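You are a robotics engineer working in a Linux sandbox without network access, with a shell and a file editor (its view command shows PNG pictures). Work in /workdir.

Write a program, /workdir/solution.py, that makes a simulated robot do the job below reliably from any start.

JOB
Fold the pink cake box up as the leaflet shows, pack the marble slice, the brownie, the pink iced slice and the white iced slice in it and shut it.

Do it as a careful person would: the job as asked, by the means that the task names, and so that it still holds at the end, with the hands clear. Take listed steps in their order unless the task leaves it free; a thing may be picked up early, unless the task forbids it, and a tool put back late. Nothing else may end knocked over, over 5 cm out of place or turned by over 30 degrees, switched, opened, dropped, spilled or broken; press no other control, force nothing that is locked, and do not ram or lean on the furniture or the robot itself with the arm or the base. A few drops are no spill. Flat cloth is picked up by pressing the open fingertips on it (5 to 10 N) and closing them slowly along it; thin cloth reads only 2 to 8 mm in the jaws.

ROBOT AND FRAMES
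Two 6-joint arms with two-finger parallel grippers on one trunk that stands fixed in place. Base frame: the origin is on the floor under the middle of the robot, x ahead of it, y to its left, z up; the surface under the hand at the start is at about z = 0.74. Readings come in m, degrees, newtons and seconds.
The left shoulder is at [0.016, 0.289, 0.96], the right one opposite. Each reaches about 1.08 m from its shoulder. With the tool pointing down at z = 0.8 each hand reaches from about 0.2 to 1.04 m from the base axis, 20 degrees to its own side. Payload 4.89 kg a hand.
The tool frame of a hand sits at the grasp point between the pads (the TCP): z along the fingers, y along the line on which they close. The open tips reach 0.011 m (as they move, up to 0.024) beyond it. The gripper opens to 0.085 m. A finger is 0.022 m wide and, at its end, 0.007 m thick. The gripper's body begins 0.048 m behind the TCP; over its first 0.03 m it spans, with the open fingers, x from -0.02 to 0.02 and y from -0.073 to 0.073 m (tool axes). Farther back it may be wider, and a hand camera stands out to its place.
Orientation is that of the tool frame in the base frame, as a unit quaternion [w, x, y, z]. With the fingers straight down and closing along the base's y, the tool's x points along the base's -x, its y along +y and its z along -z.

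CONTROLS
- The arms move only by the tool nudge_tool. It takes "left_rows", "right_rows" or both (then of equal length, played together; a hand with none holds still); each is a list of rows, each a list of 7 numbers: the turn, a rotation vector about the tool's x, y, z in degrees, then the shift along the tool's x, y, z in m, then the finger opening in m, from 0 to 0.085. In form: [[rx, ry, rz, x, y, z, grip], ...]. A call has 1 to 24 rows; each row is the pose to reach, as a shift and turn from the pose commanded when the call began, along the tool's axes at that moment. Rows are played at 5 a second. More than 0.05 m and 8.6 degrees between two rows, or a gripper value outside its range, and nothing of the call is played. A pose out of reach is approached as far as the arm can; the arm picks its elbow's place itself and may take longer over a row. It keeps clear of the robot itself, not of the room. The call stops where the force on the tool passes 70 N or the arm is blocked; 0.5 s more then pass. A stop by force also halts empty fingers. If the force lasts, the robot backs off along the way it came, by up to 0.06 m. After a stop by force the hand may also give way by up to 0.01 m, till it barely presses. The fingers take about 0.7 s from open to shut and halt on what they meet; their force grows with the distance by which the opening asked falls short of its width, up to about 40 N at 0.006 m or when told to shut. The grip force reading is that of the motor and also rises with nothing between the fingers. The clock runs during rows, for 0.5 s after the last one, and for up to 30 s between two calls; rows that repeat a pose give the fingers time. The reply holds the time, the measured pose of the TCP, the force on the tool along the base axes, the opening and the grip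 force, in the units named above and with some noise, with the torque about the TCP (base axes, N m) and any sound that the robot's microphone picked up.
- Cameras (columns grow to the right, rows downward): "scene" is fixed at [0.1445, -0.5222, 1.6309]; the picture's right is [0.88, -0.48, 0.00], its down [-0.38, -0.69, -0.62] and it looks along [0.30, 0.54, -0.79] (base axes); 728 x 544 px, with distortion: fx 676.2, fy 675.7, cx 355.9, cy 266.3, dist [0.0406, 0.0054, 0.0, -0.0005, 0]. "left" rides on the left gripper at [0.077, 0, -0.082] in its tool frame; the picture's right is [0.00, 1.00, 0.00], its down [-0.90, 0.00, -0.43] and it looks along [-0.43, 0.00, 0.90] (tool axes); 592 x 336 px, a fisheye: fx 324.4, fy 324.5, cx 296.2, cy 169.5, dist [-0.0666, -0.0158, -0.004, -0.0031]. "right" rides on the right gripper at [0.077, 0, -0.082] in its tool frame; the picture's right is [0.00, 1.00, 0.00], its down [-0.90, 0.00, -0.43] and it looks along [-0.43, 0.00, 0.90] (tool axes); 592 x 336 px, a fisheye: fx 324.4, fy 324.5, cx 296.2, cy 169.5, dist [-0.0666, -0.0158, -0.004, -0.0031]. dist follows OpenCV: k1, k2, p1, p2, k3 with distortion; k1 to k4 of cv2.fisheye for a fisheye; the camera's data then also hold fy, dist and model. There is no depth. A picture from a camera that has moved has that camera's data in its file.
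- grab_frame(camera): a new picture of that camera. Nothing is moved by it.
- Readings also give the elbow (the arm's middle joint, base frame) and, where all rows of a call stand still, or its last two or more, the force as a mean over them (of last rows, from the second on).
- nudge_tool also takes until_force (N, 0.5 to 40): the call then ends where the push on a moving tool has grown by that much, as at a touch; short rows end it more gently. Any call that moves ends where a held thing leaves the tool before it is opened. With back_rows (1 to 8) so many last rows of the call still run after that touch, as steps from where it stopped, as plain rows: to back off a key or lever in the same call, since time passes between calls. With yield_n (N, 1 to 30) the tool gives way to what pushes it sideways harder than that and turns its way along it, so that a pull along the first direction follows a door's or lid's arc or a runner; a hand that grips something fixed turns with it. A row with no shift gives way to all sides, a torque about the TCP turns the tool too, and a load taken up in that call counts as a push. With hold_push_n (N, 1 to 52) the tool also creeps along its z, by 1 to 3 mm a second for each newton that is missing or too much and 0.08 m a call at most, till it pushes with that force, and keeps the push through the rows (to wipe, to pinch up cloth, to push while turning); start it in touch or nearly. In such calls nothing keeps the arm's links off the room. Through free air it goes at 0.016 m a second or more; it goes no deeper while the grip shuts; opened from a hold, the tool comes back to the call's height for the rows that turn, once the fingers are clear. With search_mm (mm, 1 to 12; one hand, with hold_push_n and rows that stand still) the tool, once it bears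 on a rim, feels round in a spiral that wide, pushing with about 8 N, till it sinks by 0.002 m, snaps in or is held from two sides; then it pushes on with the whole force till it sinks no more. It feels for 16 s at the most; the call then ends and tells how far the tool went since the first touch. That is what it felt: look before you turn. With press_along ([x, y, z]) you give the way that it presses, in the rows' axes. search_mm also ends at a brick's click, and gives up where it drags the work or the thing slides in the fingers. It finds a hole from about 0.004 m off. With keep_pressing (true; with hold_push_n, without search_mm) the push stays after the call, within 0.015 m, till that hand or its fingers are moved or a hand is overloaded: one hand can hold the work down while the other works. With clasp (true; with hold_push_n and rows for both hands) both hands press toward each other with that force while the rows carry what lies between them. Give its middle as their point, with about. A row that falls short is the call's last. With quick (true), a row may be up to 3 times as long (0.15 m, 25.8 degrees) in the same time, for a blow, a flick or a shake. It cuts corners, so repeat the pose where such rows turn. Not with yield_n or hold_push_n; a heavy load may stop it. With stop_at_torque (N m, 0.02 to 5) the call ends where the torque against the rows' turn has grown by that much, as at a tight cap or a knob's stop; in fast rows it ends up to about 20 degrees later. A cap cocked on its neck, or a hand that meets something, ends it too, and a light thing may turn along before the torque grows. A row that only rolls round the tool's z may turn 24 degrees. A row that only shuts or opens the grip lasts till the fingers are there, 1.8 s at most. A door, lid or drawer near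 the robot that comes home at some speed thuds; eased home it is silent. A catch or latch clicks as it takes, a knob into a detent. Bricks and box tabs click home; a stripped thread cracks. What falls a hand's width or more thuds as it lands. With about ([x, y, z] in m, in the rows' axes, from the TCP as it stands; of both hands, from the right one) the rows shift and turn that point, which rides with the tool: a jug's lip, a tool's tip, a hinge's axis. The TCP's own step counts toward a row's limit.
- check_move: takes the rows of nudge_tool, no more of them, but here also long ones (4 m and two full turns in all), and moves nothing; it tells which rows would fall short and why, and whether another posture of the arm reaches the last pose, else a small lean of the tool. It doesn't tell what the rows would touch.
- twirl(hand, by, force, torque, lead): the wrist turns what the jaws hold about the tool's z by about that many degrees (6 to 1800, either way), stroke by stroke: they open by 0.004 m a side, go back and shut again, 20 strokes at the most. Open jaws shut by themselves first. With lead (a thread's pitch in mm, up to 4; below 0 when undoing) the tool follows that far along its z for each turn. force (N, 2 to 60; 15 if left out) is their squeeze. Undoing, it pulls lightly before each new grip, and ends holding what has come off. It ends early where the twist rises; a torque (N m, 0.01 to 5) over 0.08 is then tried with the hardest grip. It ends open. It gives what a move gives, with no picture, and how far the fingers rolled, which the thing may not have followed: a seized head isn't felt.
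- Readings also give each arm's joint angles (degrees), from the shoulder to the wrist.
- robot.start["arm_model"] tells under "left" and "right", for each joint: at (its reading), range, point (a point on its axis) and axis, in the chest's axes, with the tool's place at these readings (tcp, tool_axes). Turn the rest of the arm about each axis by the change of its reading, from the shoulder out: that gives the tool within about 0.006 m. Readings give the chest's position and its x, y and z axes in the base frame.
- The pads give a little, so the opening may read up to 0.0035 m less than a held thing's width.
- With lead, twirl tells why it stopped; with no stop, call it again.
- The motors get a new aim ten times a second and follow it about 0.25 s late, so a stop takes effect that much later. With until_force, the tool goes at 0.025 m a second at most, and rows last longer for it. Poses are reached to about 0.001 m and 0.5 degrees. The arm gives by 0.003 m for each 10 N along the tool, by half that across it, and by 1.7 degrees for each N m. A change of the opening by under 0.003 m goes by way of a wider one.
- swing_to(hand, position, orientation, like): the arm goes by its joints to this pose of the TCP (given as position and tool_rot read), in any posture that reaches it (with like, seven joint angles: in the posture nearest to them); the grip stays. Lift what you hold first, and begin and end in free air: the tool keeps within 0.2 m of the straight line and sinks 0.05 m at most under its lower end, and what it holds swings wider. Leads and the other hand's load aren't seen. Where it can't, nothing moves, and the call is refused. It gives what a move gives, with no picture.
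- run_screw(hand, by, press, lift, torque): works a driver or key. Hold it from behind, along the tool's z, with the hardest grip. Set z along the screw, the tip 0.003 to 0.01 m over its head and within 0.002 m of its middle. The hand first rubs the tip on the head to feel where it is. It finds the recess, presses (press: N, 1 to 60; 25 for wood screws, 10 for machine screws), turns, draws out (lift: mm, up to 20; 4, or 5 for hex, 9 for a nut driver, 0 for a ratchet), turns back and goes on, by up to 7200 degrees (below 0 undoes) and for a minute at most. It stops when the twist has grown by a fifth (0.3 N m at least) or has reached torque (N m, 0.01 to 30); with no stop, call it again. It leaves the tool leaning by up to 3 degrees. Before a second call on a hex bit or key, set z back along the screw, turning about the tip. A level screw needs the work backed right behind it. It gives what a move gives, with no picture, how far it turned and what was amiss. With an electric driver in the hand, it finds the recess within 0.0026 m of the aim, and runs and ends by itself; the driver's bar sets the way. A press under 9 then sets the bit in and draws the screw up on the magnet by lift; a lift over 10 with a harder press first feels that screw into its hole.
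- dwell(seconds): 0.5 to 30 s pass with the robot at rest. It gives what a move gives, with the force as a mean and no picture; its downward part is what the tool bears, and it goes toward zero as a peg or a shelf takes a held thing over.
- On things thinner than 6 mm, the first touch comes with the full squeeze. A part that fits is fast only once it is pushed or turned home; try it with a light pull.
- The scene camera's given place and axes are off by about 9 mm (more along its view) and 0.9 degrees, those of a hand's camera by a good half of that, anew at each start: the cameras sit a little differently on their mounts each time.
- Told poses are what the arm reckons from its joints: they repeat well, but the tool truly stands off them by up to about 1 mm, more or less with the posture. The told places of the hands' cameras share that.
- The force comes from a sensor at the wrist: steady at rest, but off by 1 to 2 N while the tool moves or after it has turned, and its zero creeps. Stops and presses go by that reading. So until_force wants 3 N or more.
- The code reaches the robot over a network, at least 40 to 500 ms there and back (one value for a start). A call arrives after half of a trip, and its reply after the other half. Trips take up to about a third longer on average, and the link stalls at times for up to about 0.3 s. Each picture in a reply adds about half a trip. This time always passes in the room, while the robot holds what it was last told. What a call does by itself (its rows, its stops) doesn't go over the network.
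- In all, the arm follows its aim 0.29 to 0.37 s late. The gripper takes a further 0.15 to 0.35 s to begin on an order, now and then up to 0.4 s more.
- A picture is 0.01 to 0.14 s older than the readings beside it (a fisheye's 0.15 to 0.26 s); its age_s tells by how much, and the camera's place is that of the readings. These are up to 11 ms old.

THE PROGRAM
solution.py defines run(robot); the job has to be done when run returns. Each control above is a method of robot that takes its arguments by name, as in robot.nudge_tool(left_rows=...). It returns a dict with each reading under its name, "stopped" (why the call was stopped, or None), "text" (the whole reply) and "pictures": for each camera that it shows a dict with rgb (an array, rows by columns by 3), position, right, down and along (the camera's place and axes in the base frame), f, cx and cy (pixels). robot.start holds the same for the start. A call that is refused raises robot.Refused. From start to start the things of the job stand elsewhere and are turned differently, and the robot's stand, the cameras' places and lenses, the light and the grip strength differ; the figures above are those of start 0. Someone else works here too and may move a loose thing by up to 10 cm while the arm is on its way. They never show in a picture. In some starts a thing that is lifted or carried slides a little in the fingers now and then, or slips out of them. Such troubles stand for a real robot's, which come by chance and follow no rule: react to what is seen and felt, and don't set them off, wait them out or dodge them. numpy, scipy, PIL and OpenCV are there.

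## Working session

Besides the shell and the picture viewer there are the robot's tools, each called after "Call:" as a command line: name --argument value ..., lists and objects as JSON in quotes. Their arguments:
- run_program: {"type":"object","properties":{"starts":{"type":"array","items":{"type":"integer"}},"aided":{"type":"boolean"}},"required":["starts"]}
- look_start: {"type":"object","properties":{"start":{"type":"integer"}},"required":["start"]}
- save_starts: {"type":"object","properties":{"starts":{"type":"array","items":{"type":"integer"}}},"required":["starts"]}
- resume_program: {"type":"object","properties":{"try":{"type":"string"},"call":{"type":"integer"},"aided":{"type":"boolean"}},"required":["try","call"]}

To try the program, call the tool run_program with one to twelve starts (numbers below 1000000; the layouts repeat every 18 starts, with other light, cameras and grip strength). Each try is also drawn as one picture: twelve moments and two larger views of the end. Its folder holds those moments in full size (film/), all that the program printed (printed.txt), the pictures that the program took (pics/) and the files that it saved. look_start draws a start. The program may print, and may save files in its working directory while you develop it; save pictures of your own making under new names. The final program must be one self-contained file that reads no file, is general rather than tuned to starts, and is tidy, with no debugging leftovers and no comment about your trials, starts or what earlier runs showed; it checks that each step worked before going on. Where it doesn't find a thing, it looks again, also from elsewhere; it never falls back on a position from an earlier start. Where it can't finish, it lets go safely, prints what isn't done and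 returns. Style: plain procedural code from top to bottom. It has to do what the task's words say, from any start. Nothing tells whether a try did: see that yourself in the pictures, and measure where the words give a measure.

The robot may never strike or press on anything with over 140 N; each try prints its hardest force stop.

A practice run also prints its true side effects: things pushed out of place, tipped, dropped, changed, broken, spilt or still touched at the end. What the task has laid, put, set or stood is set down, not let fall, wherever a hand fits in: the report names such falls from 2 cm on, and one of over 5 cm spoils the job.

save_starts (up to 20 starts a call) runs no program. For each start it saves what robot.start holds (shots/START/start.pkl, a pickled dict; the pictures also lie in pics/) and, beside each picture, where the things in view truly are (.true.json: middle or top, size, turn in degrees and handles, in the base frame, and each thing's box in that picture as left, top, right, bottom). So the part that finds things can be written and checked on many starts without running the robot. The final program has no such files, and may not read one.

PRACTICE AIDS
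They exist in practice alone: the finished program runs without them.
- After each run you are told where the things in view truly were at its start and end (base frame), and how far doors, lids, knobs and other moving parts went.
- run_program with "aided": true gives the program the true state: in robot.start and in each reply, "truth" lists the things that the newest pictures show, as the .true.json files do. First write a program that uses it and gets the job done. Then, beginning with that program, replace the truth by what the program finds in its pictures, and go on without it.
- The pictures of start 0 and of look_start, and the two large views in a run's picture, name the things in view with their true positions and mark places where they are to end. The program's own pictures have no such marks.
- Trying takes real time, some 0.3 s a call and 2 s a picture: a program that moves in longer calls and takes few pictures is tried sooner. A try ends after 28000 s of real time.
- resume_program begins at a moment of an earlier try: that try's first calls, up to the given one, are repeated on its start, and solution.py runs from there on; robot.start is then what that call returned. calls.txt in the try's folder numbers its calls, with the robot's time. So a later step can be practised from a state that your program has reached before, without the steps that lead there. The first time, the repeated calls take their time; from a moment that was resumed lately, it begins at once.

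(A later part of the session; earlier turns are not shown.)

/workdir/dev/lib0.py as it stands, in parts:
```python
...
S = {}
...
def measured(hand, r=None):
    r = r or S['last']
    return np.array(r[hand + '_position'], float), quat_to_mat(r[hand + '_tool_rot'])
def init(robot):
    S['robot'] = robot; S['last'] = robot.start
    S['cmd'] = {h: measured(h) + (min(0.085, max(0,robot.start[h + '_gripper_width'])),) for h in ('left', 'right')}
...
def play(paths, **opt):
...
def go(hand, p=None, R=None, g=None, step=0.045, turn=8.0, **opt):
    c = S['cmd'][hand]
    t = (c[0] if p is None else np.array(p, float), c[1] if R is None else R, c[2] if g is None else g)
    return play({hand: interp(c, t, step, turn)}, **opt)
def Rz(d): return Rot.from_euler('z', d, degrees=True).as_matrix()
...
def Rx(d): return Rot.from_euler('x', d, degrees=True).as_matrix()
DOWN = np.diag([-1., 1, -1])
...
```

View /workdir/w/a.png

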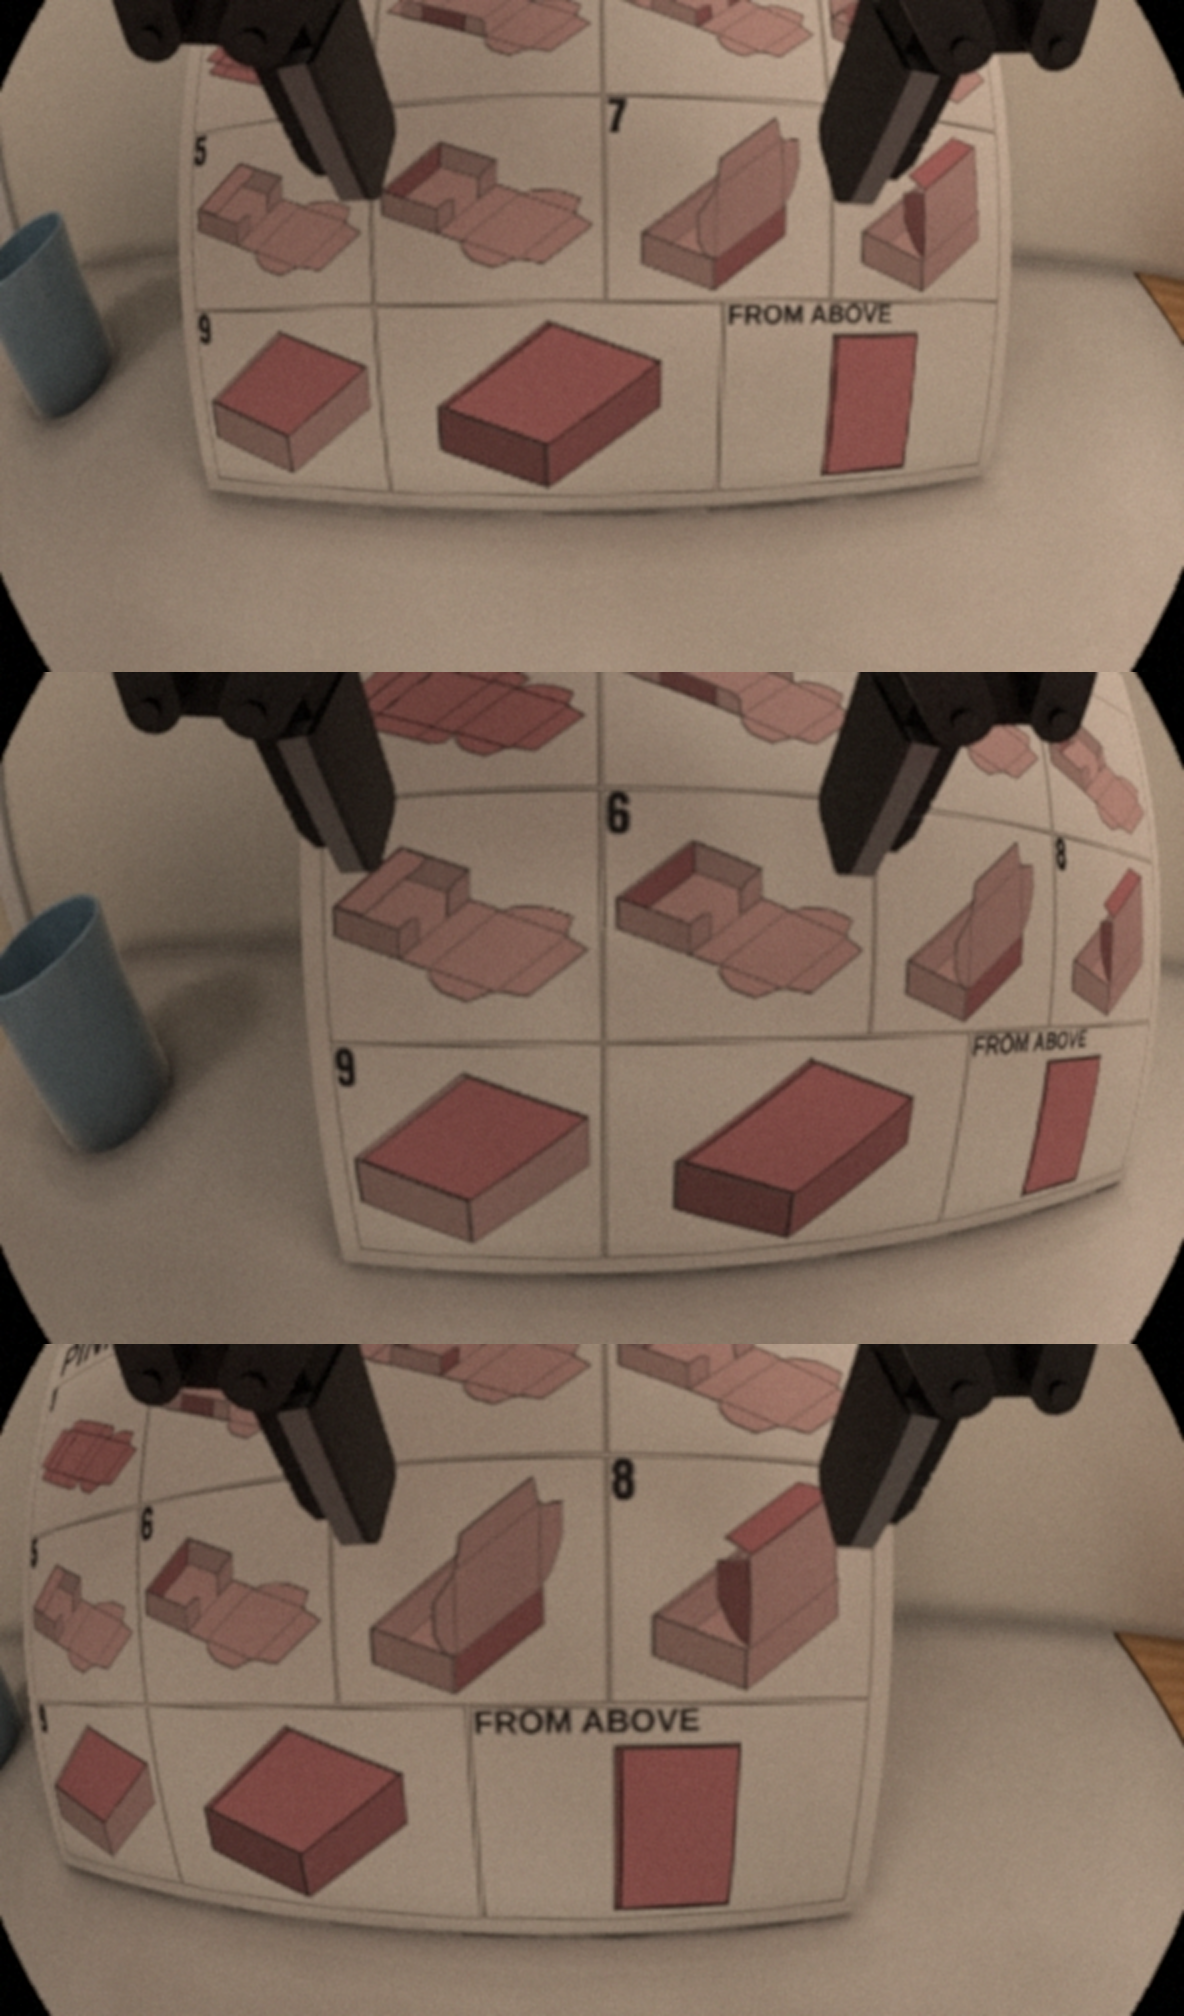

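View /workdir/w/b.png

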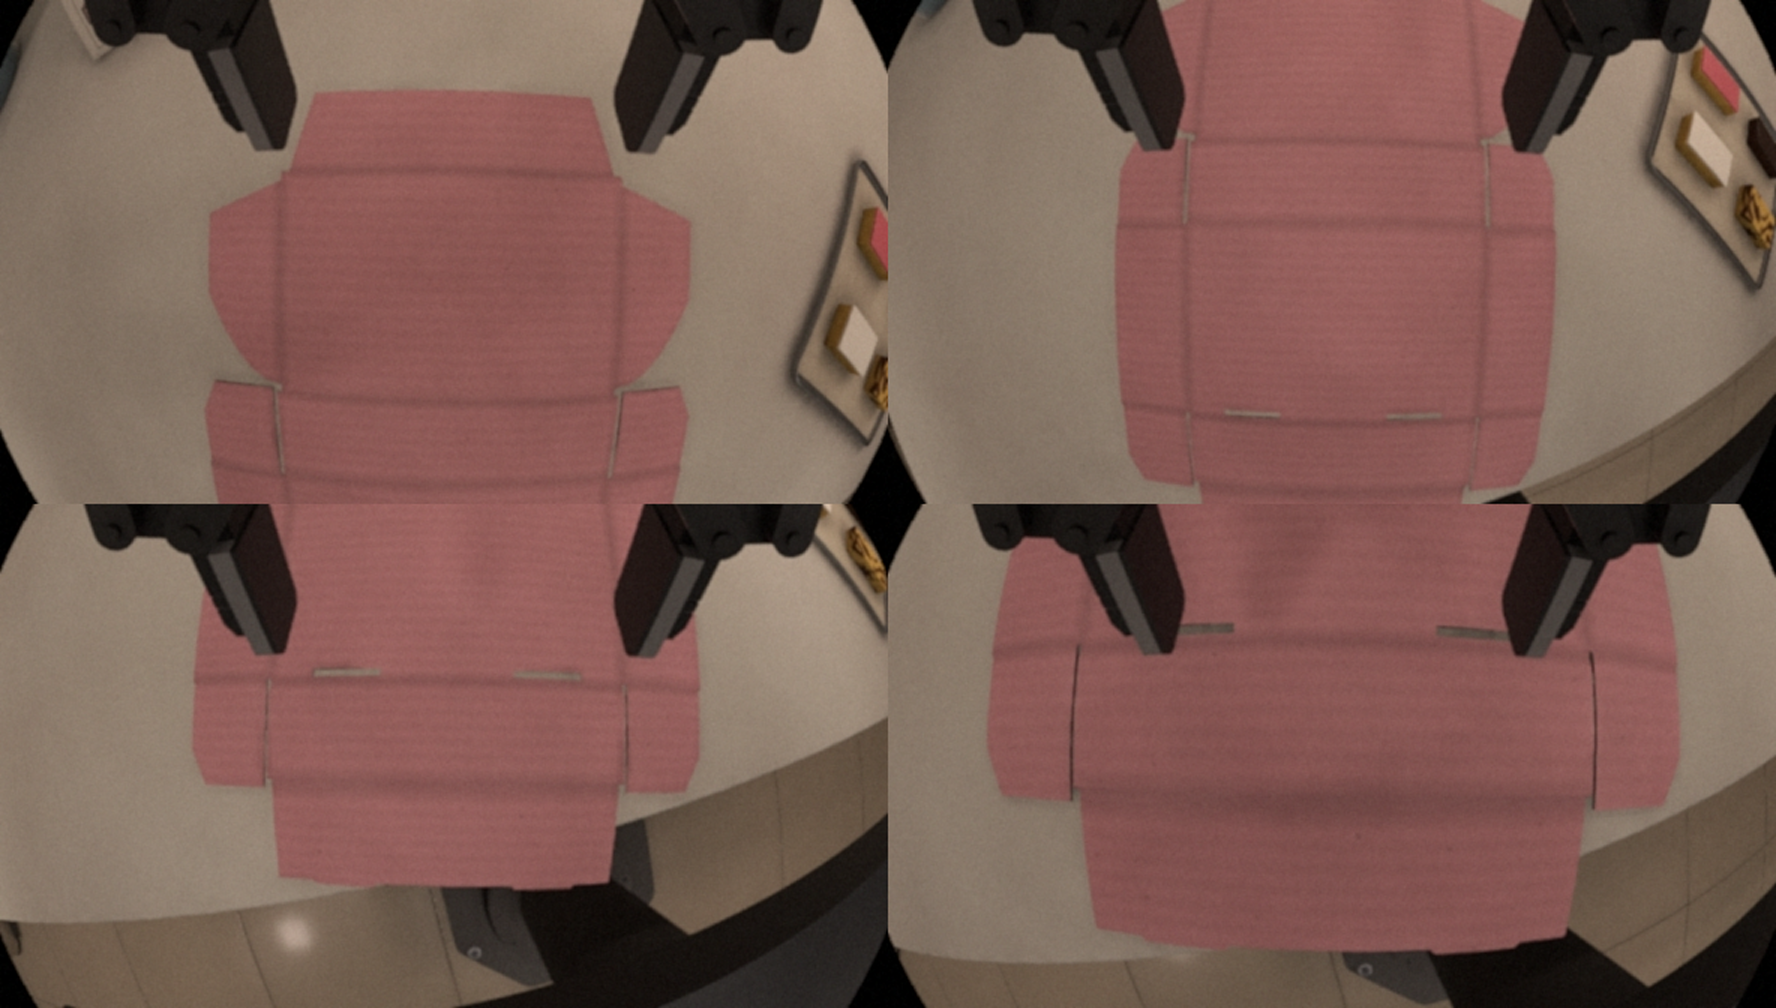

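```bash
cd /workdir/dev; cat > cam.py <<'EOF'
import numpy as np, cv2, pickle, json
def project(pic, P):
    P=np.asarray(P,float); d=P-np.array(pic['position'])
    x=d@np.array(pic['right']); y=d@np.array(pic['down']); z=d@np.array(pic['along'])
    k=pic['dist']
    if pic['model']=='fisheye':
        r=np.hypot(x,y)+1e-12; t=np.arctan2(r,z); t2=t*t
        td=t*(1+t2*(k[0]+t2*(k[1]+t2*(k[2]+t2*k[3]))))
        td=np.where(t>1.25,10,td)
        a,b=x/r*td,y/r*td
    else:
        x=x/z;y=y/z;r2=x*x+y*y;f=1+r2*(k[0]+r2*(k[1]+r2*k[4]))
        a=x*f+2*k[2]*x*y+k[3]*(r2+2*x*x); b=y*f+k[2]*(r2+2*y*y)+2*k[3]*x*y
    return np.stack([pic['f']*a+pic['cx'],pic['fy']*b+pic['cy']],-1)
def ortho(pic,c,yaw,z,ur,vr,res):
    a=np.radians(yaw);u=np.array([np.cos(a),np.sin(a),0]);v=np.array([-u[1],u[0],0])
    U,V=np.meshgrid(np.arange(ur[0],ur[1],res),np.arange(vr[1],vr[0],-res))
    P=np.array([c[0],c[1],z])+U[...,None]*u+V[...,None]*v
    px=project(pic,P).astype(np.float32)
    return cv2.remap(pic['rgb'],px[...,0],px[...,1],cv2.INTER_CUBIC)
def load(path):
    p=json.load(open(path+'.json')); p['rgb']=cv2.imread(path+'.png')[:,:,::-1].copy(); return p
EOF
python3 -c "
from cam import *
pics=pickle.load(open('../runs/002_start0/pics.pkl','rb'))
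out=[]
for i in (3,4,5):
    im=ortho(pics[i],[0.409,0.124],-14,0.7415,(-0.2,0.3),(-0.17,0.17),0.0004)
    im=np.clip(im*1.4,0,255).astype(np.uint8)
    for k in range(-20,30,2):
        x=int(round((k*0.01+0.2)/0.0004)); cv2.line(im,(x,0),(x,8),(255,255,0)); cv2.putText(im,str(k),(x-8,22),0,0.4,(255,255,0))
    for k in range(-16,17,2):
        y=int(round((0.17-k*0.01)/0.0004)); cv2.line(im,(0,y),(8,y),(255,255,0)); cv2.putText(im,str(k),(10,y+4),0,0.4,(255,255,0))
    cv2.imwrite(f'../w/o{i}.png',im[:,:,::-1])
"; python3 -c "import mujoco" ; pip list 2>/dev/null
```

```text
(no output)
```

View /workdir/w/o3.png

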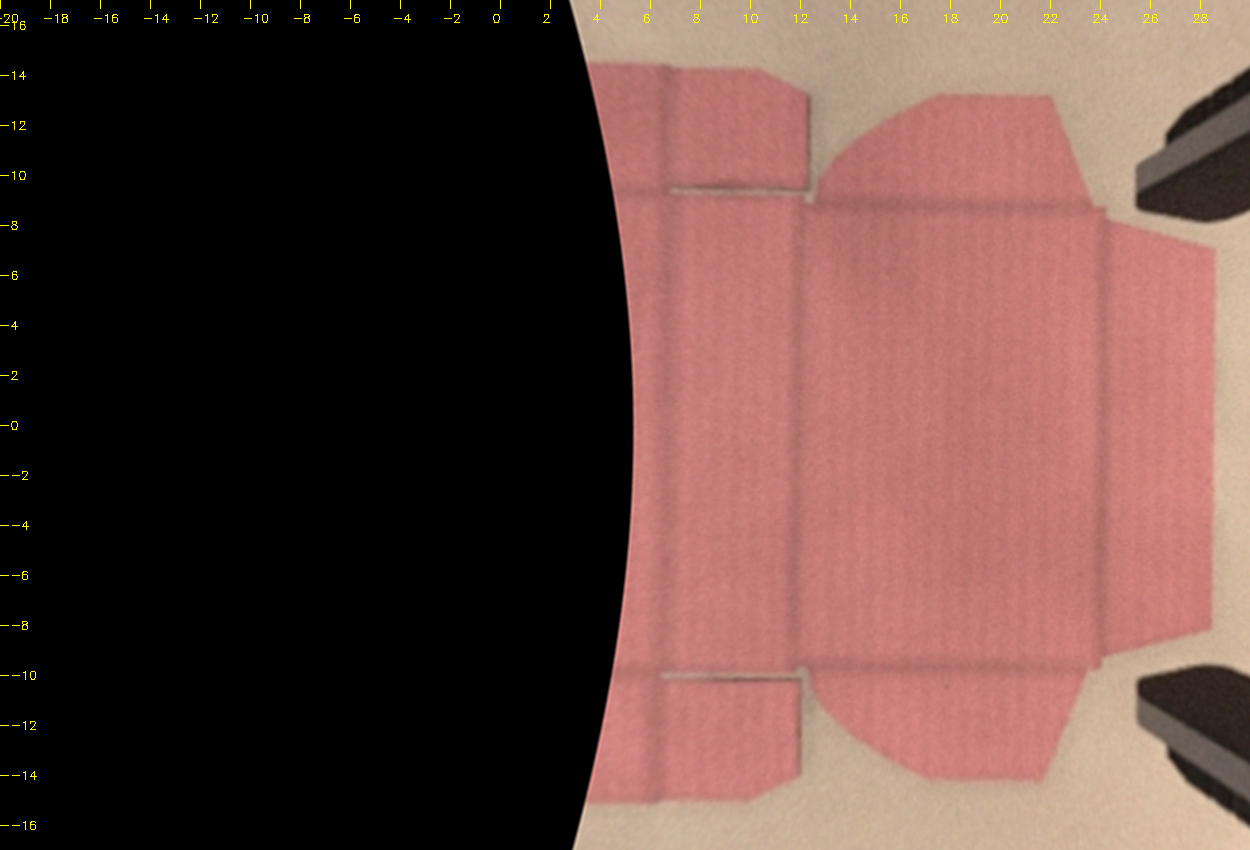

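View /workdir/w/o5.png

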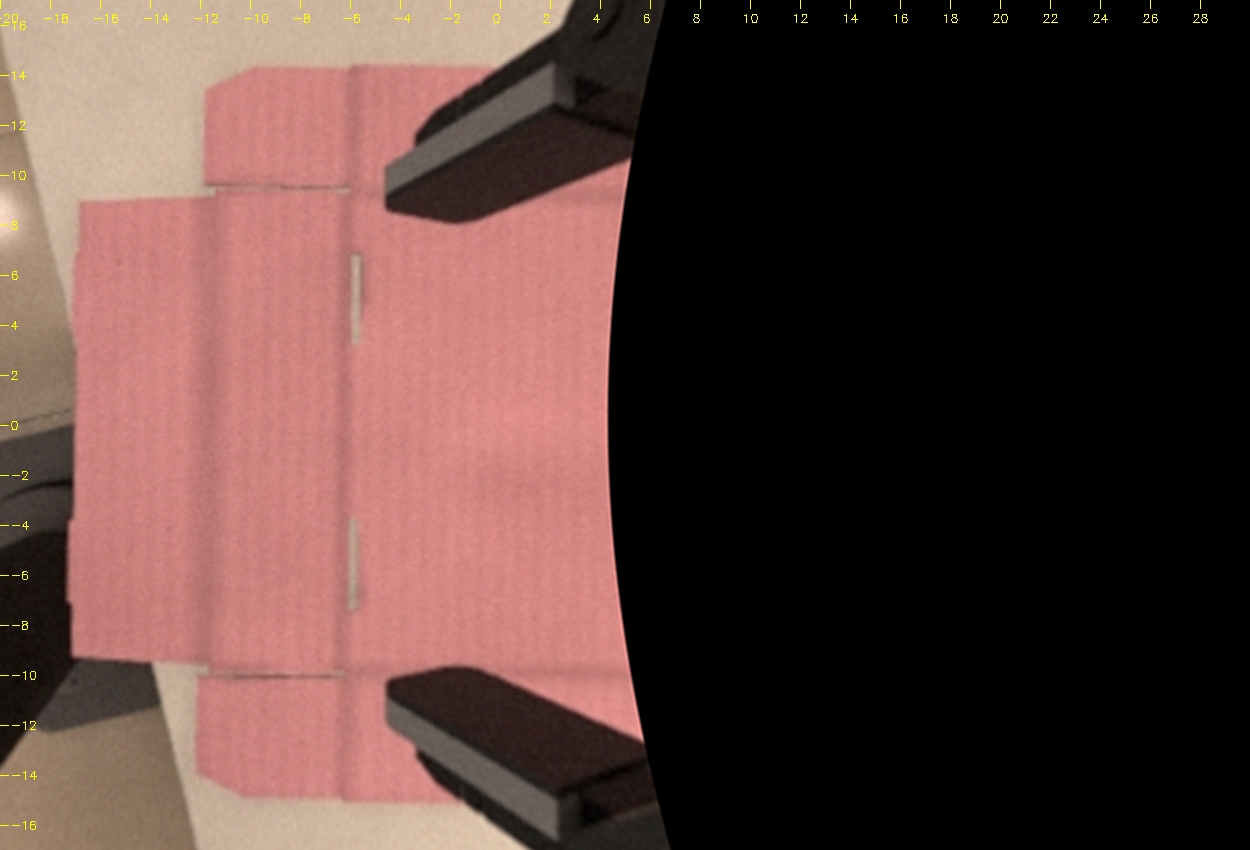

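```bash
cd /workdir/dev; cat > dbg.py <<'EOF'
import time
TR = {}
def note(r):
    for t in r.get('truth') or []:
        TR[t['name']] = t
def short(n): return n.replace('pink cake box ', '')
def show(tag, r=None, pic=None):
    r = r or S['last']
    if pic:
        r2 = S['robot'].grab_frame(camera=pic)
        tr = r2.get('truth') or []; note(r2)
    else:
        tr = r.get('truth') or []; note(r)
    s = '%s t=%.1f stop=%s' % (tag, r['clock'], r['stopped'])
    for h in ('left', 'right'):
        if 'box' in S:
            p = S['box'][1].T @ (np.array(r[h + '_position']) - S['box'][0]); f = S['box'][1].T @ np.array(r[h + '_ft_force'])
        else:
            p = np.array(r[h + '_position']); f = np.array(r[h + '_ft_force'])
        s += ' %s p=%s F=%s g=%.1f' % (h[0], np.round(p * 1000, 1).tolist(), np.round(f, 1).tolist(), r[h + '_gripper_width'] * 1000)
    print(s)
    extra = [l for l in r['text'].split('\n') if not l.startswith(('clock', 'left', 'right', 'chest', 'truth'))]
    if extra: print('    TEXT', extra)
    print('    ', ', '.join('%s %.0f' % (short(t['name']), t['now']) for t in tr if 'now' in t and abs(t['now']) > 0.5), [(t['centre'], t['yaw'], t['tilt']) for t in tr if t['name'] == 'pink cake box'])
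def true_box():
    t = TR['pink cake box']
    return np.array([t['centre'][0], t['centre'][1], 0.74]), Rz(t['yaw'] + 90)
def W(u, v, z):
    return S['box'][0] + S['box'][1] @ np.array([u, v, z])
EOF
cat > e2.py <<'EOF'
TIP=0.024
def pose(tip,R,g=0.0):
    R=S['box'][1]@R
    return (W(*tip)-R[:,2]*TIP,R,g)
def mv(hand,t,**k):
    return go(hand,t[0],t[1],t[2],**k)
def run(robot):
    init(robot); note(robot.start)
    S['box']=true_box()
    RL=Rx(-35)@DOWN
    mv('left',pose((0,0.04,0.1),RL)); mv('left',pose((0,0.04,0.02),RL)); show('holder above')
    r=mv('left',pose((0,0.04,-0.01),RL),step=0.002,until_force=4); show('holder touch'); print(r['text'])
    R=S['cmd']['left'][1]
    r=robot.nudge_tool(left_rows=[[0,0,0,0,0,0,0]]*4,hold_push_n=15,press_along=list(R.T@[0,0,-1.]),keep_pressing=True); S['last']=r; show('press'); print(r['text'])
    RR=DOWN
    mv('right',pose((0,-0.165,0.2),RR)); mv('right',pose((0,-0.165,0.01),RR)); show('lifter above',pic='scene')
    r=mv('right',pose((0,-0.165,-0.005),RR),step=0.001,until_force=3); show('lifter touch')
    S['last']=robot.dwell(seconds=0.5); show('dwell')
    z=measured('right')[0][2]-TIP-0.74
    r=mv('right',pose((0,-0.165,z+0.0006),RR)); show('lifter eased')
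    r=mv('right',pose((0,-0.148,z+0.0006),RR),step=0.0008,until_force=4); show('edge')
    S['last']=robot.dwell(seconds=0.5); show('dwell')
    p=S['box'][1].T@(measured('right')[0]-S['box'][0]); v0=p[1]; z0=p[2]-TIP
    for a in (3,6,10,15,20,30,45,60,75,90):
        rad=0.052-0.0003
        t=pose((0,v0+0.052-rad*np.cos(np.radians(a)),z0+rad*np.sin(np.radians(a))),RR)
        mv('right',t,step=0.002); show('arc %d'%a,pic='scene' if a in (10,30,60) else None)
    mv('right',pose((0,-0.17,0.06),RR)); show('back',pic='scene')
    S['last']=robot.dwell(seconds=5); show('dwell',pic='right')
EOF
cat lib0.py dbg.py e2.py > ../solution.py
```

```text
(no output)
```

Call:
run_program --starts '[0]' --aided true

```text
start 0: the program ran to its end; ended at 56 s after 29 calls; force stops 0; side effects: slice box is still touched; picture: runs/003_start0/film.png
truly, at the start (base frame, m): pink cake box middle [0.409, 0.124, 0.741], turned -104.0 degrees; marble slice middle [0.393, -0.274, 0.755], turned -45.0 degrees; pink cake box inside top [0.41, 0.124, 0.742], turned -104.0 degrees; brownie middle [0.453, -0.333, 0.755], turned -45.0 degrees; pink iced slice middle [0.523, -0.262, 0.755], turned -45.0 degrees; white iced slice middle [0.463, -0.203, 0.755], turned -45.0 degrees; pink cake box lid middle [0.581, 0.08, 0.741], turned to -0.0 degrees (shut 90.0, open 0.0); cake finger tray middle [0.458, -0.268, 0.745], turned -45.0 degrees; pink cake box lid flap middle [0.662, 0.059, 0.741], turned to -0.0 degrees (shut 90.0, open 0.0); pink cake box left lid wing middle [0.612, 0.188, 0.741], turned to 0.0 degrees (shut 90.0, open 0.0); pink cake box back wall middle [0.497, 0.102, 0.741], turned to -0.0 degrees (shut 90.0, open 0.0); pink cake box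 right lid wing middle [0.556, -0.029, 0.741], turned to 0.0 degrees (shut 90.0, open 0.0); pink cake box left back ear middle [0.527, 0.22, 0.741], turned to 0.0 degrees (shut 90.0, open 0.0); pink cake box right back ear middle [0.466, -0.016, 0.741], turned to 0.0 degrees (shut 90.0, open 0.0); pink cake box left side middle [0.44, 0.243, 0.741], turned to -0.0 degrees (shut 90.0, open 0.0); box leaflet middle [0.9, 0.09, 0.873], turned -88.0 degrees
truly, at the end (base frame, m): pink cake box middle [0.409, 0.125, 0.741], turned -104.0 degrees; marble slice middle [0.393, -0.274, 0.755], turned -45.0 degrees; pink cake box inside top [0.411, 0.124, 0.742], turned -104.0 degrees; brownie middle [0.453, -0.333, 0.755], turned -45.0 degrees; pink iced slice middle [0.523, -0.262, 0.755], turned -45.0 degrees; white iced slice middle [0.463, -0.203, 0.755], turned -45.0 degrees; pink cake box left side middle [0.44, 0.243, 0.741], turned to 0.1 degrees (shut 90.0, open 0.0); pink cake box right side middle [0.379, 0.007, 0.741], turned to 0.0 degrees (shut 90.0, open 0.0); pink cake box front wall middle [0.322, 0.147, 0.741], turned to 0.0 degrees (shut 90.0, open 0.0); pink cake box back wall middle [0.497, 0.102, 0.741], turned to 0.1 degrees (shut 90.0, open 0.0); pink cake box left back ear middle [0.527, 0.22, 0.741], turned to 0.1 degrees (shut 90.0, open 0.0); pink cake box left front ear middle [0.351, 0.266, 0.741], turned to 0.0 degrees (shut 90.0, open 0.0); pink cake box right back ear middle [0.466, -0.016, 0.741], turned to 0.0 degrees (shut 90.0, open 0.0); pink cake box wall top middle [0.294, 0.155, 0.741], turned to -0.0 degrees (shut 90.0, open 0.0); pink cake box right front ear middle [0.29, 0.03, 0.741], turned to -0.0 degrees (shut 90.0, open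 0.0); pink cake box inner wall middle [0.267, 0.162, 0.741], turned to -0.0 degrees (shut 90.0, open 0.0)
truly, parts that move: pink cake box lid turns from 90 (shut) to 0 (open) degrees: -0 at the start, -0 to -0 on the way, -0 at the end; pink cake box lid flap turns from 90 (shut) to 0 (open) degrees: -0 at the start, -0 to -0 on the way, -0 at the end; pink cake box left lid wing turns from 90 (shut) to 0 (open) degrees: 0 at the start, 0 to 0 on the way, 0 at the end; pink cake box back wall turns from 90 (shut) to 0 (open) degrees: -0 at the start, -0 to 0.1 on the way, 0.1 at the end; pink cake box right lid wing turns from 90 (shut) to 0 (open) degrees: 0 at the start, 0 to 0 on the way, 0 at the end; pink cake box left back ear turns from 90 (shut) to 0 (open) degrees: 0 at the start, 0 to 0.1 on the way, 0.1 at the end; pink cake box right back ear turns from 90 (shut) to 0 (open) degrees: 0 at the start, 0 to 0 on the way, 0 at the end; pink cake box left side turns from 90 (shut) to 0 (open) degrees: -0 at the start, -0 to 0.1 on the way, 0.1 at the end
got l p=[0.7, 53.4, 22.5] F=[-2.1, -0.9, 13.7] g=0.0 r p=[-0.1, -152.6, 24.8] F=[0.8, -1.6, -0.1] g=0.0
    TEXT ["stopped in row 19 (right hand): the force on the tool changed by as much as was asked; the commanded pose now lies on the row's line, as far along as the tool got"]
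      [([0.409, 0.125, 0.741], -104.0, 0)]
dwell t=26.8 stop=None l p=[0.7, 53.4, 22.5] F=[-2.1, -0.9, 13.5] g=0.0 r p=[-0.2, -152.5, 24.8] F=[0.8, -1.8, 0.2] g=0.0
      [([0.409, 0.125, 0.741], -104.0, 0)]
arc 3 t=28.1 stop=None l p=[0.7, 53.4, 22.5] F=[-2.4, -0.8, 13.6] g=0.0 r p=[0.0, -152.2, 27.2] F=[-0.0, -3.3, -0.7] g=0.0
     right side 3 [([0.409, 0.125, 0.741], -104.0, 0)]
arc 6 t=29.5 stop=None l p=[0.8, 53.4, 22.5] F=[-2.4, -0.8, 13.8] g=0.0 r p=[0.0, -151.8, 29.4] F=[0.5, -3.4, -1.0] g=0.0
     right side 5 [([0.409, 0.125, 0.741], -104.0, 0)]
arc 10 t=30.9 stop=None l p=[0.8, 53.5, 22.5] F=[-2.3, -0.8, 13.6] g=0.0 r p=[-0.1, -151.5, 32.9] F=[0.6, -2.9, -1.8] g=0.0
     right side 9 [([0.409, 0.125, 0.741], -104.0, 0)]
arc 15 t=33.0 stop=None l p=[0.8, 53.5, 22.5] F=[-2.3, 0.0, 13.7] g=0.0 r p=[-0.1, -150.2, 38.2] F=[0.2, -0.7, -0.3] g=0.0
      [([0.409, 0.125, 0.741], -104.0, 0)]
arc 20 t=34.5 stop=None l p=[0.9, 53.5, 22.5] F=[-1.8, -0.9, 13.1] g=0.0 r p=[0.1, -149.6, 42.2] F=[0.2, -0.8, -0.3] g=0.0
      [([0.409, 0.125, 0.741], -104.0, 0)]
arc 30 t=36.6 stop=None l p=[0.8, 53.5, 22.5] F=[0.3, 0.8, 16.2] g=0.0 r p=[0.6, -145.3, 50.2] F=[-0.5, -0.6, -0.4] g=0.0
      [([0.409, 0.125, 0.741], -104.0, 0)]
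arc 45 t=39.5 stop=None l p=[0.8, 53.5, 22.5] F=[0.1, 0.4, 15.8] g=0.0 r p=[0.3, -137.1, 61.4] F=[0.3, -0.5, 0.0] g=0.0
      [([0.409, 0.125, 0.741], -104.0, 0)]
arc 60 t=41.9 stop=None l p=[0.8, 53.5, 22.5] F=[0.5, 0.3, 15.6] g=0.0 r p=[0.1, -126.5, 69.5] F=[-0.0, -0.2, -0.6] g=0.0
      [([0.409, 0.125, 0.741], -104.0, 0)]
arc 75 t=44.9 stop=None l p=[0.8, 53.5, 22.5] F=[0.2, 0.3, 15.8] g=0.0 r p=[0.0, -113.7, 74.9] F=[0.5, -0.8, -0.3] g=0.0
      [([0.409, 0.125, 0.741], -104.0, 0)]
arc 90 t=47.2 stop=None l p=[0.8, 53.5, 22.5] F=[0.6, 0.2, 15.9] g=0.0 r p=[0.5, -100.3, 76.4] F=[0.4, -0.8, -0.5] g=0.0
      [([0.409, 0.125, 0.741], -104.0, 0)]
back t=48.6 stop=None l p=[0.8, 53.5, 22.5] F=[0.1, 0.9, 15.2] g=0.0 r p=[0.1, -169.8, 84.1] F=[-0.1, -0.4, -0.1] g=0.0
      [([0.409, 0.125, 0.741], -104.0, 0)]
dwell t=55.1 stop=None l p=[0.8, 53.5, 22.5] F=[0.1, 0.2, 15.5] g=0.0 r p=[0.1, -169.5, 84.0] F=[0.1, -0.3, 0.0] g=0.0
      [([0.409, 0.125, 0.741], -104.0, 0)]
```

```bash
cd /workdir; cat $(ls -d runs/* | tail -1)/printed.txt
```

```text
holder above t=3.7 stop=None l p=[-0.6, 52.9, 39.8] F=[-0.1, -0.8, 3.5] g=0.0 r p=[204.8, -538.1, 290.3] F=[0.3, -1.1, 0.7] g=85.1
      [([0.409, 0.124, 0.741], -104.0, 0)]
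holder touch t=6.8 stop=stopped in row 11 (left hand): the force on the tool changed by as much as was asked; the commanded pose now lies on the row's line, as far along as the tool got l p=[0.3, 53.0, 23.7] F=[-0.6, -0.4, 1.5] g=0.0 r p=[204.9, -538.0, 290.2] F=[0.2, -0.8, 0.6] g=85.1
    TEXT ["stopped in row 11 (left hand): the force on the tool changed by as much as was asked; the commanded pose now lies on the row's line, as far along as the tool got"]
      [([0.409, 0.125, 0.741], -104.0, 0)]
clock: 6.8
left_position: [0.4221, 0.1754, 0.7637]
left_tool_rot: [-0.037, 0.116, 0.947, -0.298]
left_ft_force: [-0.7, -0.2, 1.5]
left_torque: [0.06, -0.11, 0.05]
left_gripper_width: 0.0
left_grip_force: 31.7
left_joint angles: [-3.5, 22.4, 0.0, 138.5, 149.0, 56.9, -21.0]
left_elbow: [0.2219, 0.423, 1.353]
right_position: [0.4777, -0.4476, 1.0302]
right_tool_rot: [0.0, -0.001, 1.0, 0.0]
right_ft_force: [0.0, -0.8, 0.6]
right_torque: [0.11, 0.0, 0.0]
right_gripper_width: 0.0851
right_grip_force: 0.1
right_joint angles: [-22.5, -11.0, 0.0, 116.5, 105.6, 90.0, -22.5]
right_elbow: [-0.0119, -0.3832, 1.3769]
left joints allow a turn about the tool's z of: [150.0, -190.0]
chest position: [0.0001, -0.0, 0.96]
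chest axes: [[1.0, 0.0, 0.0], [0.0, 1.0, 0.0], [0.0, 0.0, 1.0]]
stopped in row 11 (left hand): the force on the tool changed by as much as was asked; the commanded pose now lies on the row's line, as far along as the tool got
press t=8.6 stop=None l p=[0.5, 53.1, 22.5] F=[-2.9, -1.5, 16.5] g=0.0 r p=[204.7, -538.2, 290.3] F=[-0.4, -1.0, 0.5] g=85.1
      [([0.409, 0.125, 0.741], -104.0, 0)]
clock: 8.6
left_position: [0.4223, 0.1754, 0.7625]
left_tool_rot: [-0.037, 0.116, 0.946, -0.301]
left_ft_force: [-3.2, -0.7, 16.5]
left_mean force: [-2.46, -0.43, 11.67]
left_still pressing with: 15
left_torque: [-0.13, 0.09, -0.02]
left_gripper_width: 0.0
left_grip_force: 32.2
left_joint angles: [-3.7, 22.8, 0.0, 138.5, 149.1, 56.6, -21.4]
left_elbow: [0.2249, 0.4241, 1.352]
right_position: [0.4774, -0.4477, 1.0303]
right_tool_rot: [0.0, -0.001, 1.0, 0.0]
right_ft_force: [-0.6, -0.9, 0.5]
right_mean force: [-0.26, -0.82, 0.67]
right_torque: [0.13, -0.08, -0.01]
right_gripper_width: 0.0851
right_grip_force: 0.1
right_joint angles: [-22.5, -11.0, 0.0, 116.5, 105.6, 90.0, -22.5]
right_elbow: [-0.0119, -0.3832, 1.3769]
left joints allow a turn about the tool's z of: [150.0, -190.0]
chest position: [-0.0002, -0.0001, 0.96]
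chest axes: [[1.0, 0.0, 0.0003], [0.0, 1.0, 0.0001], [-0.0003, -0.0001, 1.0]]
lifter above t=13.8 stop=None l p=[0.6, 53.1, 22.5] F=[-2.9, -1.2, 13.6] g=0.0 r p=[0.3, -164.9, 33.8] F=[-0.3, -1.1, 0.8] g=0.0
      [([0.409, 0.125, 0.741], -104.0, 0)]
lifter touch t=17.9 stop=stopped in row 13 (right hand): the force on the tool changed by as much as was asked; the commanded pose now lies on the row's line, as far along as the tool got l p=[0.5, 53.2, 22.5] F=[-3.2, -1.6, 16.5] g=0.0 r p=[0.4, -165.3, 24.0] F=[0.0, 0.2, -0.2] g=0.0
    TEXT ["stopped in row 13 (right hand): the force on the tool changed by as much as was asked; the commanded pose now lies on the row's line, as far along as the tool got"]
      [([0.409, 0.125, 0.741], -104.0, 0)]
dwell t=19.4 stop=None l p=[0.6, 53.2, 22.5] F=[-2.7, -1.4, 13.6] g=0.0 r p=[0.5, -165.3, 24.1] F=[0.1, 0.0, -0.2] g=0.0
      [([0.409, 0.125, 0.741], -104.0, 0)]
lifter eased t=20.6 stop=None l p=[0.6, 53.2, 22.5] F=[-3.3, -1.6, 16.8] g=0.0 r p=[0.4, -165.3, 24.1] F=[0.1, 0.4, 0.2] g=0.0
      [([0.409, 0.125, 0.741], -104.0, 0)]
edge t=25.3 stop=stopped in row 19 (right hand): the force on the tool changed by as much as was asked; the commanded pose now lies on the row's line, as far along as the tool got l p=[0.7, 53.4, 22.5] F=[-2.1, -0.9, 13.7] g=0.0 r p=[-0.1, -152.6, 24.8] F=[0.8, -1.6, -0.1] g=0.0
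    TEXT ["stopped in row 19 (right hand): the force on the tool changed by as much as was asked; the commanded pose now lies on the row's line, as far along as the tool got"]
      [([0.409, 0.125, 0.741], -104.0, 0)]
dwell t=26.8 stop=None l p=[0.7, 53.4, 22.5] F=[-2.1, -0.9, 13.5] g=0.0 r p=[-0.2, -152.5, 24.8] F=[0.8, -1.8, 0.2] g=0.0
      [([0.409, 0.125, 0.741], -104.0, 0)]
arc 3 t=28.1 stop=None l p=[0.7, 53.4, 22.5] F=[-2.4, -0.8, 13.6] g=0.0 r p=[0.0, -152.2, 27.2] F=[-0.0, -3.3, -0.7] g=0.0
     right side 3 [([0.409, 0.125, 0.741], -104.0, 0)]
arc 6 t=29.5 stop=None l p=[0.8, 53.4, 22.5] F=[-2.4, -0.8, 13.8] g=0.0 r p=[0.0, -151.8, 29.4] F=[0.5, -3.4, -1.0] g=0.0
     right side 5 [([0.409, 0.125, 0.741], -104.0, 0)]
arc 10 t=30.9 stop=None l p=[0.8, 53.5, 22.5] F=[-2.3, -0.8, 13.6] g=0.0 r p=[-0.1, -151.5, 32.9] F=[0.6, -2.9, -1.8] g=0.0
     right side 9 [([0.409, 0.125, 0.741], -104.0, 0)]
arc 15 t=33.0 stop=None l p=[0.8, 53.5, 22.5] F=[-2.3, 0.0, 13.7] g=0.0 r p=[-0.1, -150.2, 38.2] F=[0.2, -0.7, -0.3] g=0.0
      [([0.409, 0.125, 0.741], -104.0, 0)]
arc 20 t=34.5 stop=None l p=[0.9, 53.5, 22.5] F=[-1.8, -0.9, 13.1] g=0.0 r p=[0.1, -149.6, 42.2] F=[0.2, -0.8, -0.3] g=0.0
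      [([0.409, 0.125, 0.741], -104.0, 0)]
arc 30 t=36.6 stop=None l p=[0.8, 53.5, 22.5] F=[0.3, 0.8, 16.2] g=0.0 r p=[0.6, -145.3, 50.2] F=[-0.5, -0.6, -0.4] g=0.0
      [([0.409, 0.125, 0.741], -104.0, 0)]
arc 45 t=39.5 stop=None l p=[0.8, 53.5, 22.5] F=[0.1, 0.4, 15.8] g=0.0 r p=[0.3, -137.1, 61.4] F=[0.3, -0.5, 0.0] g=0.0
      [([0.409, 0.125, 0.741], -104.0, 0)]
arc 60 t=41.9 stop=None l p=[0.8, 53.5, 22.5] F=[0.5, 0.3, 15.6] g=0.0 r p=[0.1, -126.5, 69.5] F=[-0.0, -0.2, -0.6] g=0.0
      [([0.409, 0.125, 0.741], -104.0, 0)]
arc 75 t=44.9 stop=None l p=[0.8, 53.5, 22.5] F=[0.2, 0.3, 15.8] g=0.0 r p=[0.0, -113.7, 74.9] F=[0.5, -0.8, -0.3] g=0.0
      [([0.409, 0.125, 0.741], -104.0, 0)]
arc 90 t=47.2 stop=None l p=[0.8, 53.5, 22.5] F=[0.6, 0.2, 15.9] g=0.0 r p=[0.5, -100.3, 76.4] F=[0.4, -0.8, -0.5] g=0.0
      [([0.409, 0.125, 0.741], -104.0, 0)]
back t=48.6 stop=None l p=[0.8, 53.5, 22.5] F=[0.1, 0.9, 15.2] g=0.0 r p=[0.1, -169.8, 84.1] F=[-0.1, -0.4, -0.1] g=0.0
      [([0.409, 0.125, 0.741], -104.0, 0)]
dwell t=55.1 stop=None l p=[0.8, 53.5, 22.5] F=[0.1, 0.2, 15.5] g=0.0 r p=[0.1, -169.5, 84.0] F=[0.1, -0.3, 0.0] g=0.0
      [([0.409, 0.125, 0.741], -104.0, 0)]
```

```bash
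cd /workdir/dev; cat ../runs/003_start0/calls.txt | tr '\n' ';'; cat > e3.py <<'EOF'
TIP=0.024
def pose(tip,R,g=0.0):
    R=S['box'][1]@R
    return (W(*tip)-R[:,2]*TIP,R,g)
def mv(hand,t,**k):
    return go(hand,t[0],t[1],t[2],**k)
def run(robot):
    t0=time.time()
    init(robot); note(robot.start)
    S['box']=(np.array([0.409,0.124,0.74]),Rz(-14))
    RR=DOWN
    p=S['box'][1].T@(measured('right')[0]-S['box'][0]); v0=p[1]; z0=p[2]-TIP
    show('start')
    def arc(a,pre): 
        rad=0.052-pre
        return pose((0,v0+0.052-rad*np.cos(np.radians(a)),z0+rad*np.sin(np.radians(a))),RR)
    play({'right':[arc(0,0.0015)]*2}); show('preload')
    play({'right':[arc(a,0.0015) for a in (3,7,12,20)]}); show('20')
    play({'right':[arc(a,0.0015) for a in (28,36,45)]}); show('45')
    mv('right',pose((0,-0.17,0.03),RR)); show('back')
    RT=Rx(30)@DOWN
    mv('right',pose((0,-0.17,0.006),RT)); 
    mv('right',pose((0,-0.135,0.008),RT),step=0.01); show('under')
    mv('right',pose((0,-0.115,0.03),RT),step=0.01); show('a')
    mv('right',pose((0,-0.103,0.035),RT),step=0.01); show('b')
    mv('right',pose((0,-0.15,0.035),RT)); show('back')
    mv('right',pose((0,-0.085,0.035),RT),step=0.02); show('c')
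    mv('right',pose((0,-0.15,0.035),RT)); show('back')
    mv('right',pose((0,-0.07,0.035),RT),step=0.02); show('d')
    mv('right',pose((0,-0.15,0.035),RT)); show('back')
    S['last']=robot.dwell(seconds=5); show('dwell',pic='scene')
    print('real',time.time()-t0)
EOF
sed -i "s/s = '%s t=%.1f stop=%s' % (tag, r\['clock'\], r\['stopped'\])/s = '%s t=%.1f%s' % (tag, r['clock'], ' STOP' if r['stopped'] else '')/; s/if extra: print('    TEXT', extra)/extra = [e[:70] if 'as was asked' in e else e for e in extra]\n    if extra: print('    TEXT', extra)/" dbg.py
cat lib0.py dbg.py e3.py > ../solution.py
```

```text
1 2.3 s nudge_tool;2 3.7 s nudge_tool;3 6.8 s nudge_tool;4 8.6 s nudge_tool;5 11.8 s nudge_tool;6 13.8 s nudge_tool;7 14.2 s grab_frame;8 17.9 s nudge_tool;9 19.4 s dwell;10 20.6 s nudge_tool;11 25.3 s nudge_tool;12 26.8 s dwell;13 28.1 s nudge_tool;14 29.5 s nudge_tool;15 30.9 s nudge_tool;16 31.2 s grab_frame;17 33.0 s nudge_tool;18 34.5 s nudge_tool;19 36.6 s nudge_tool;20 36.9 s grab_frame;21 39.5 s nudge_tool;22 41.9 s nudge_tool;23 42.3 s grab_frame;24 44.9 s nudge_tool;25 47.2 s nudge_tool;26 48.6 s nudge_tool;27 49.0 s grab_frame;28 55.1 s dwell;29 55.5 s grab_frame;
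```

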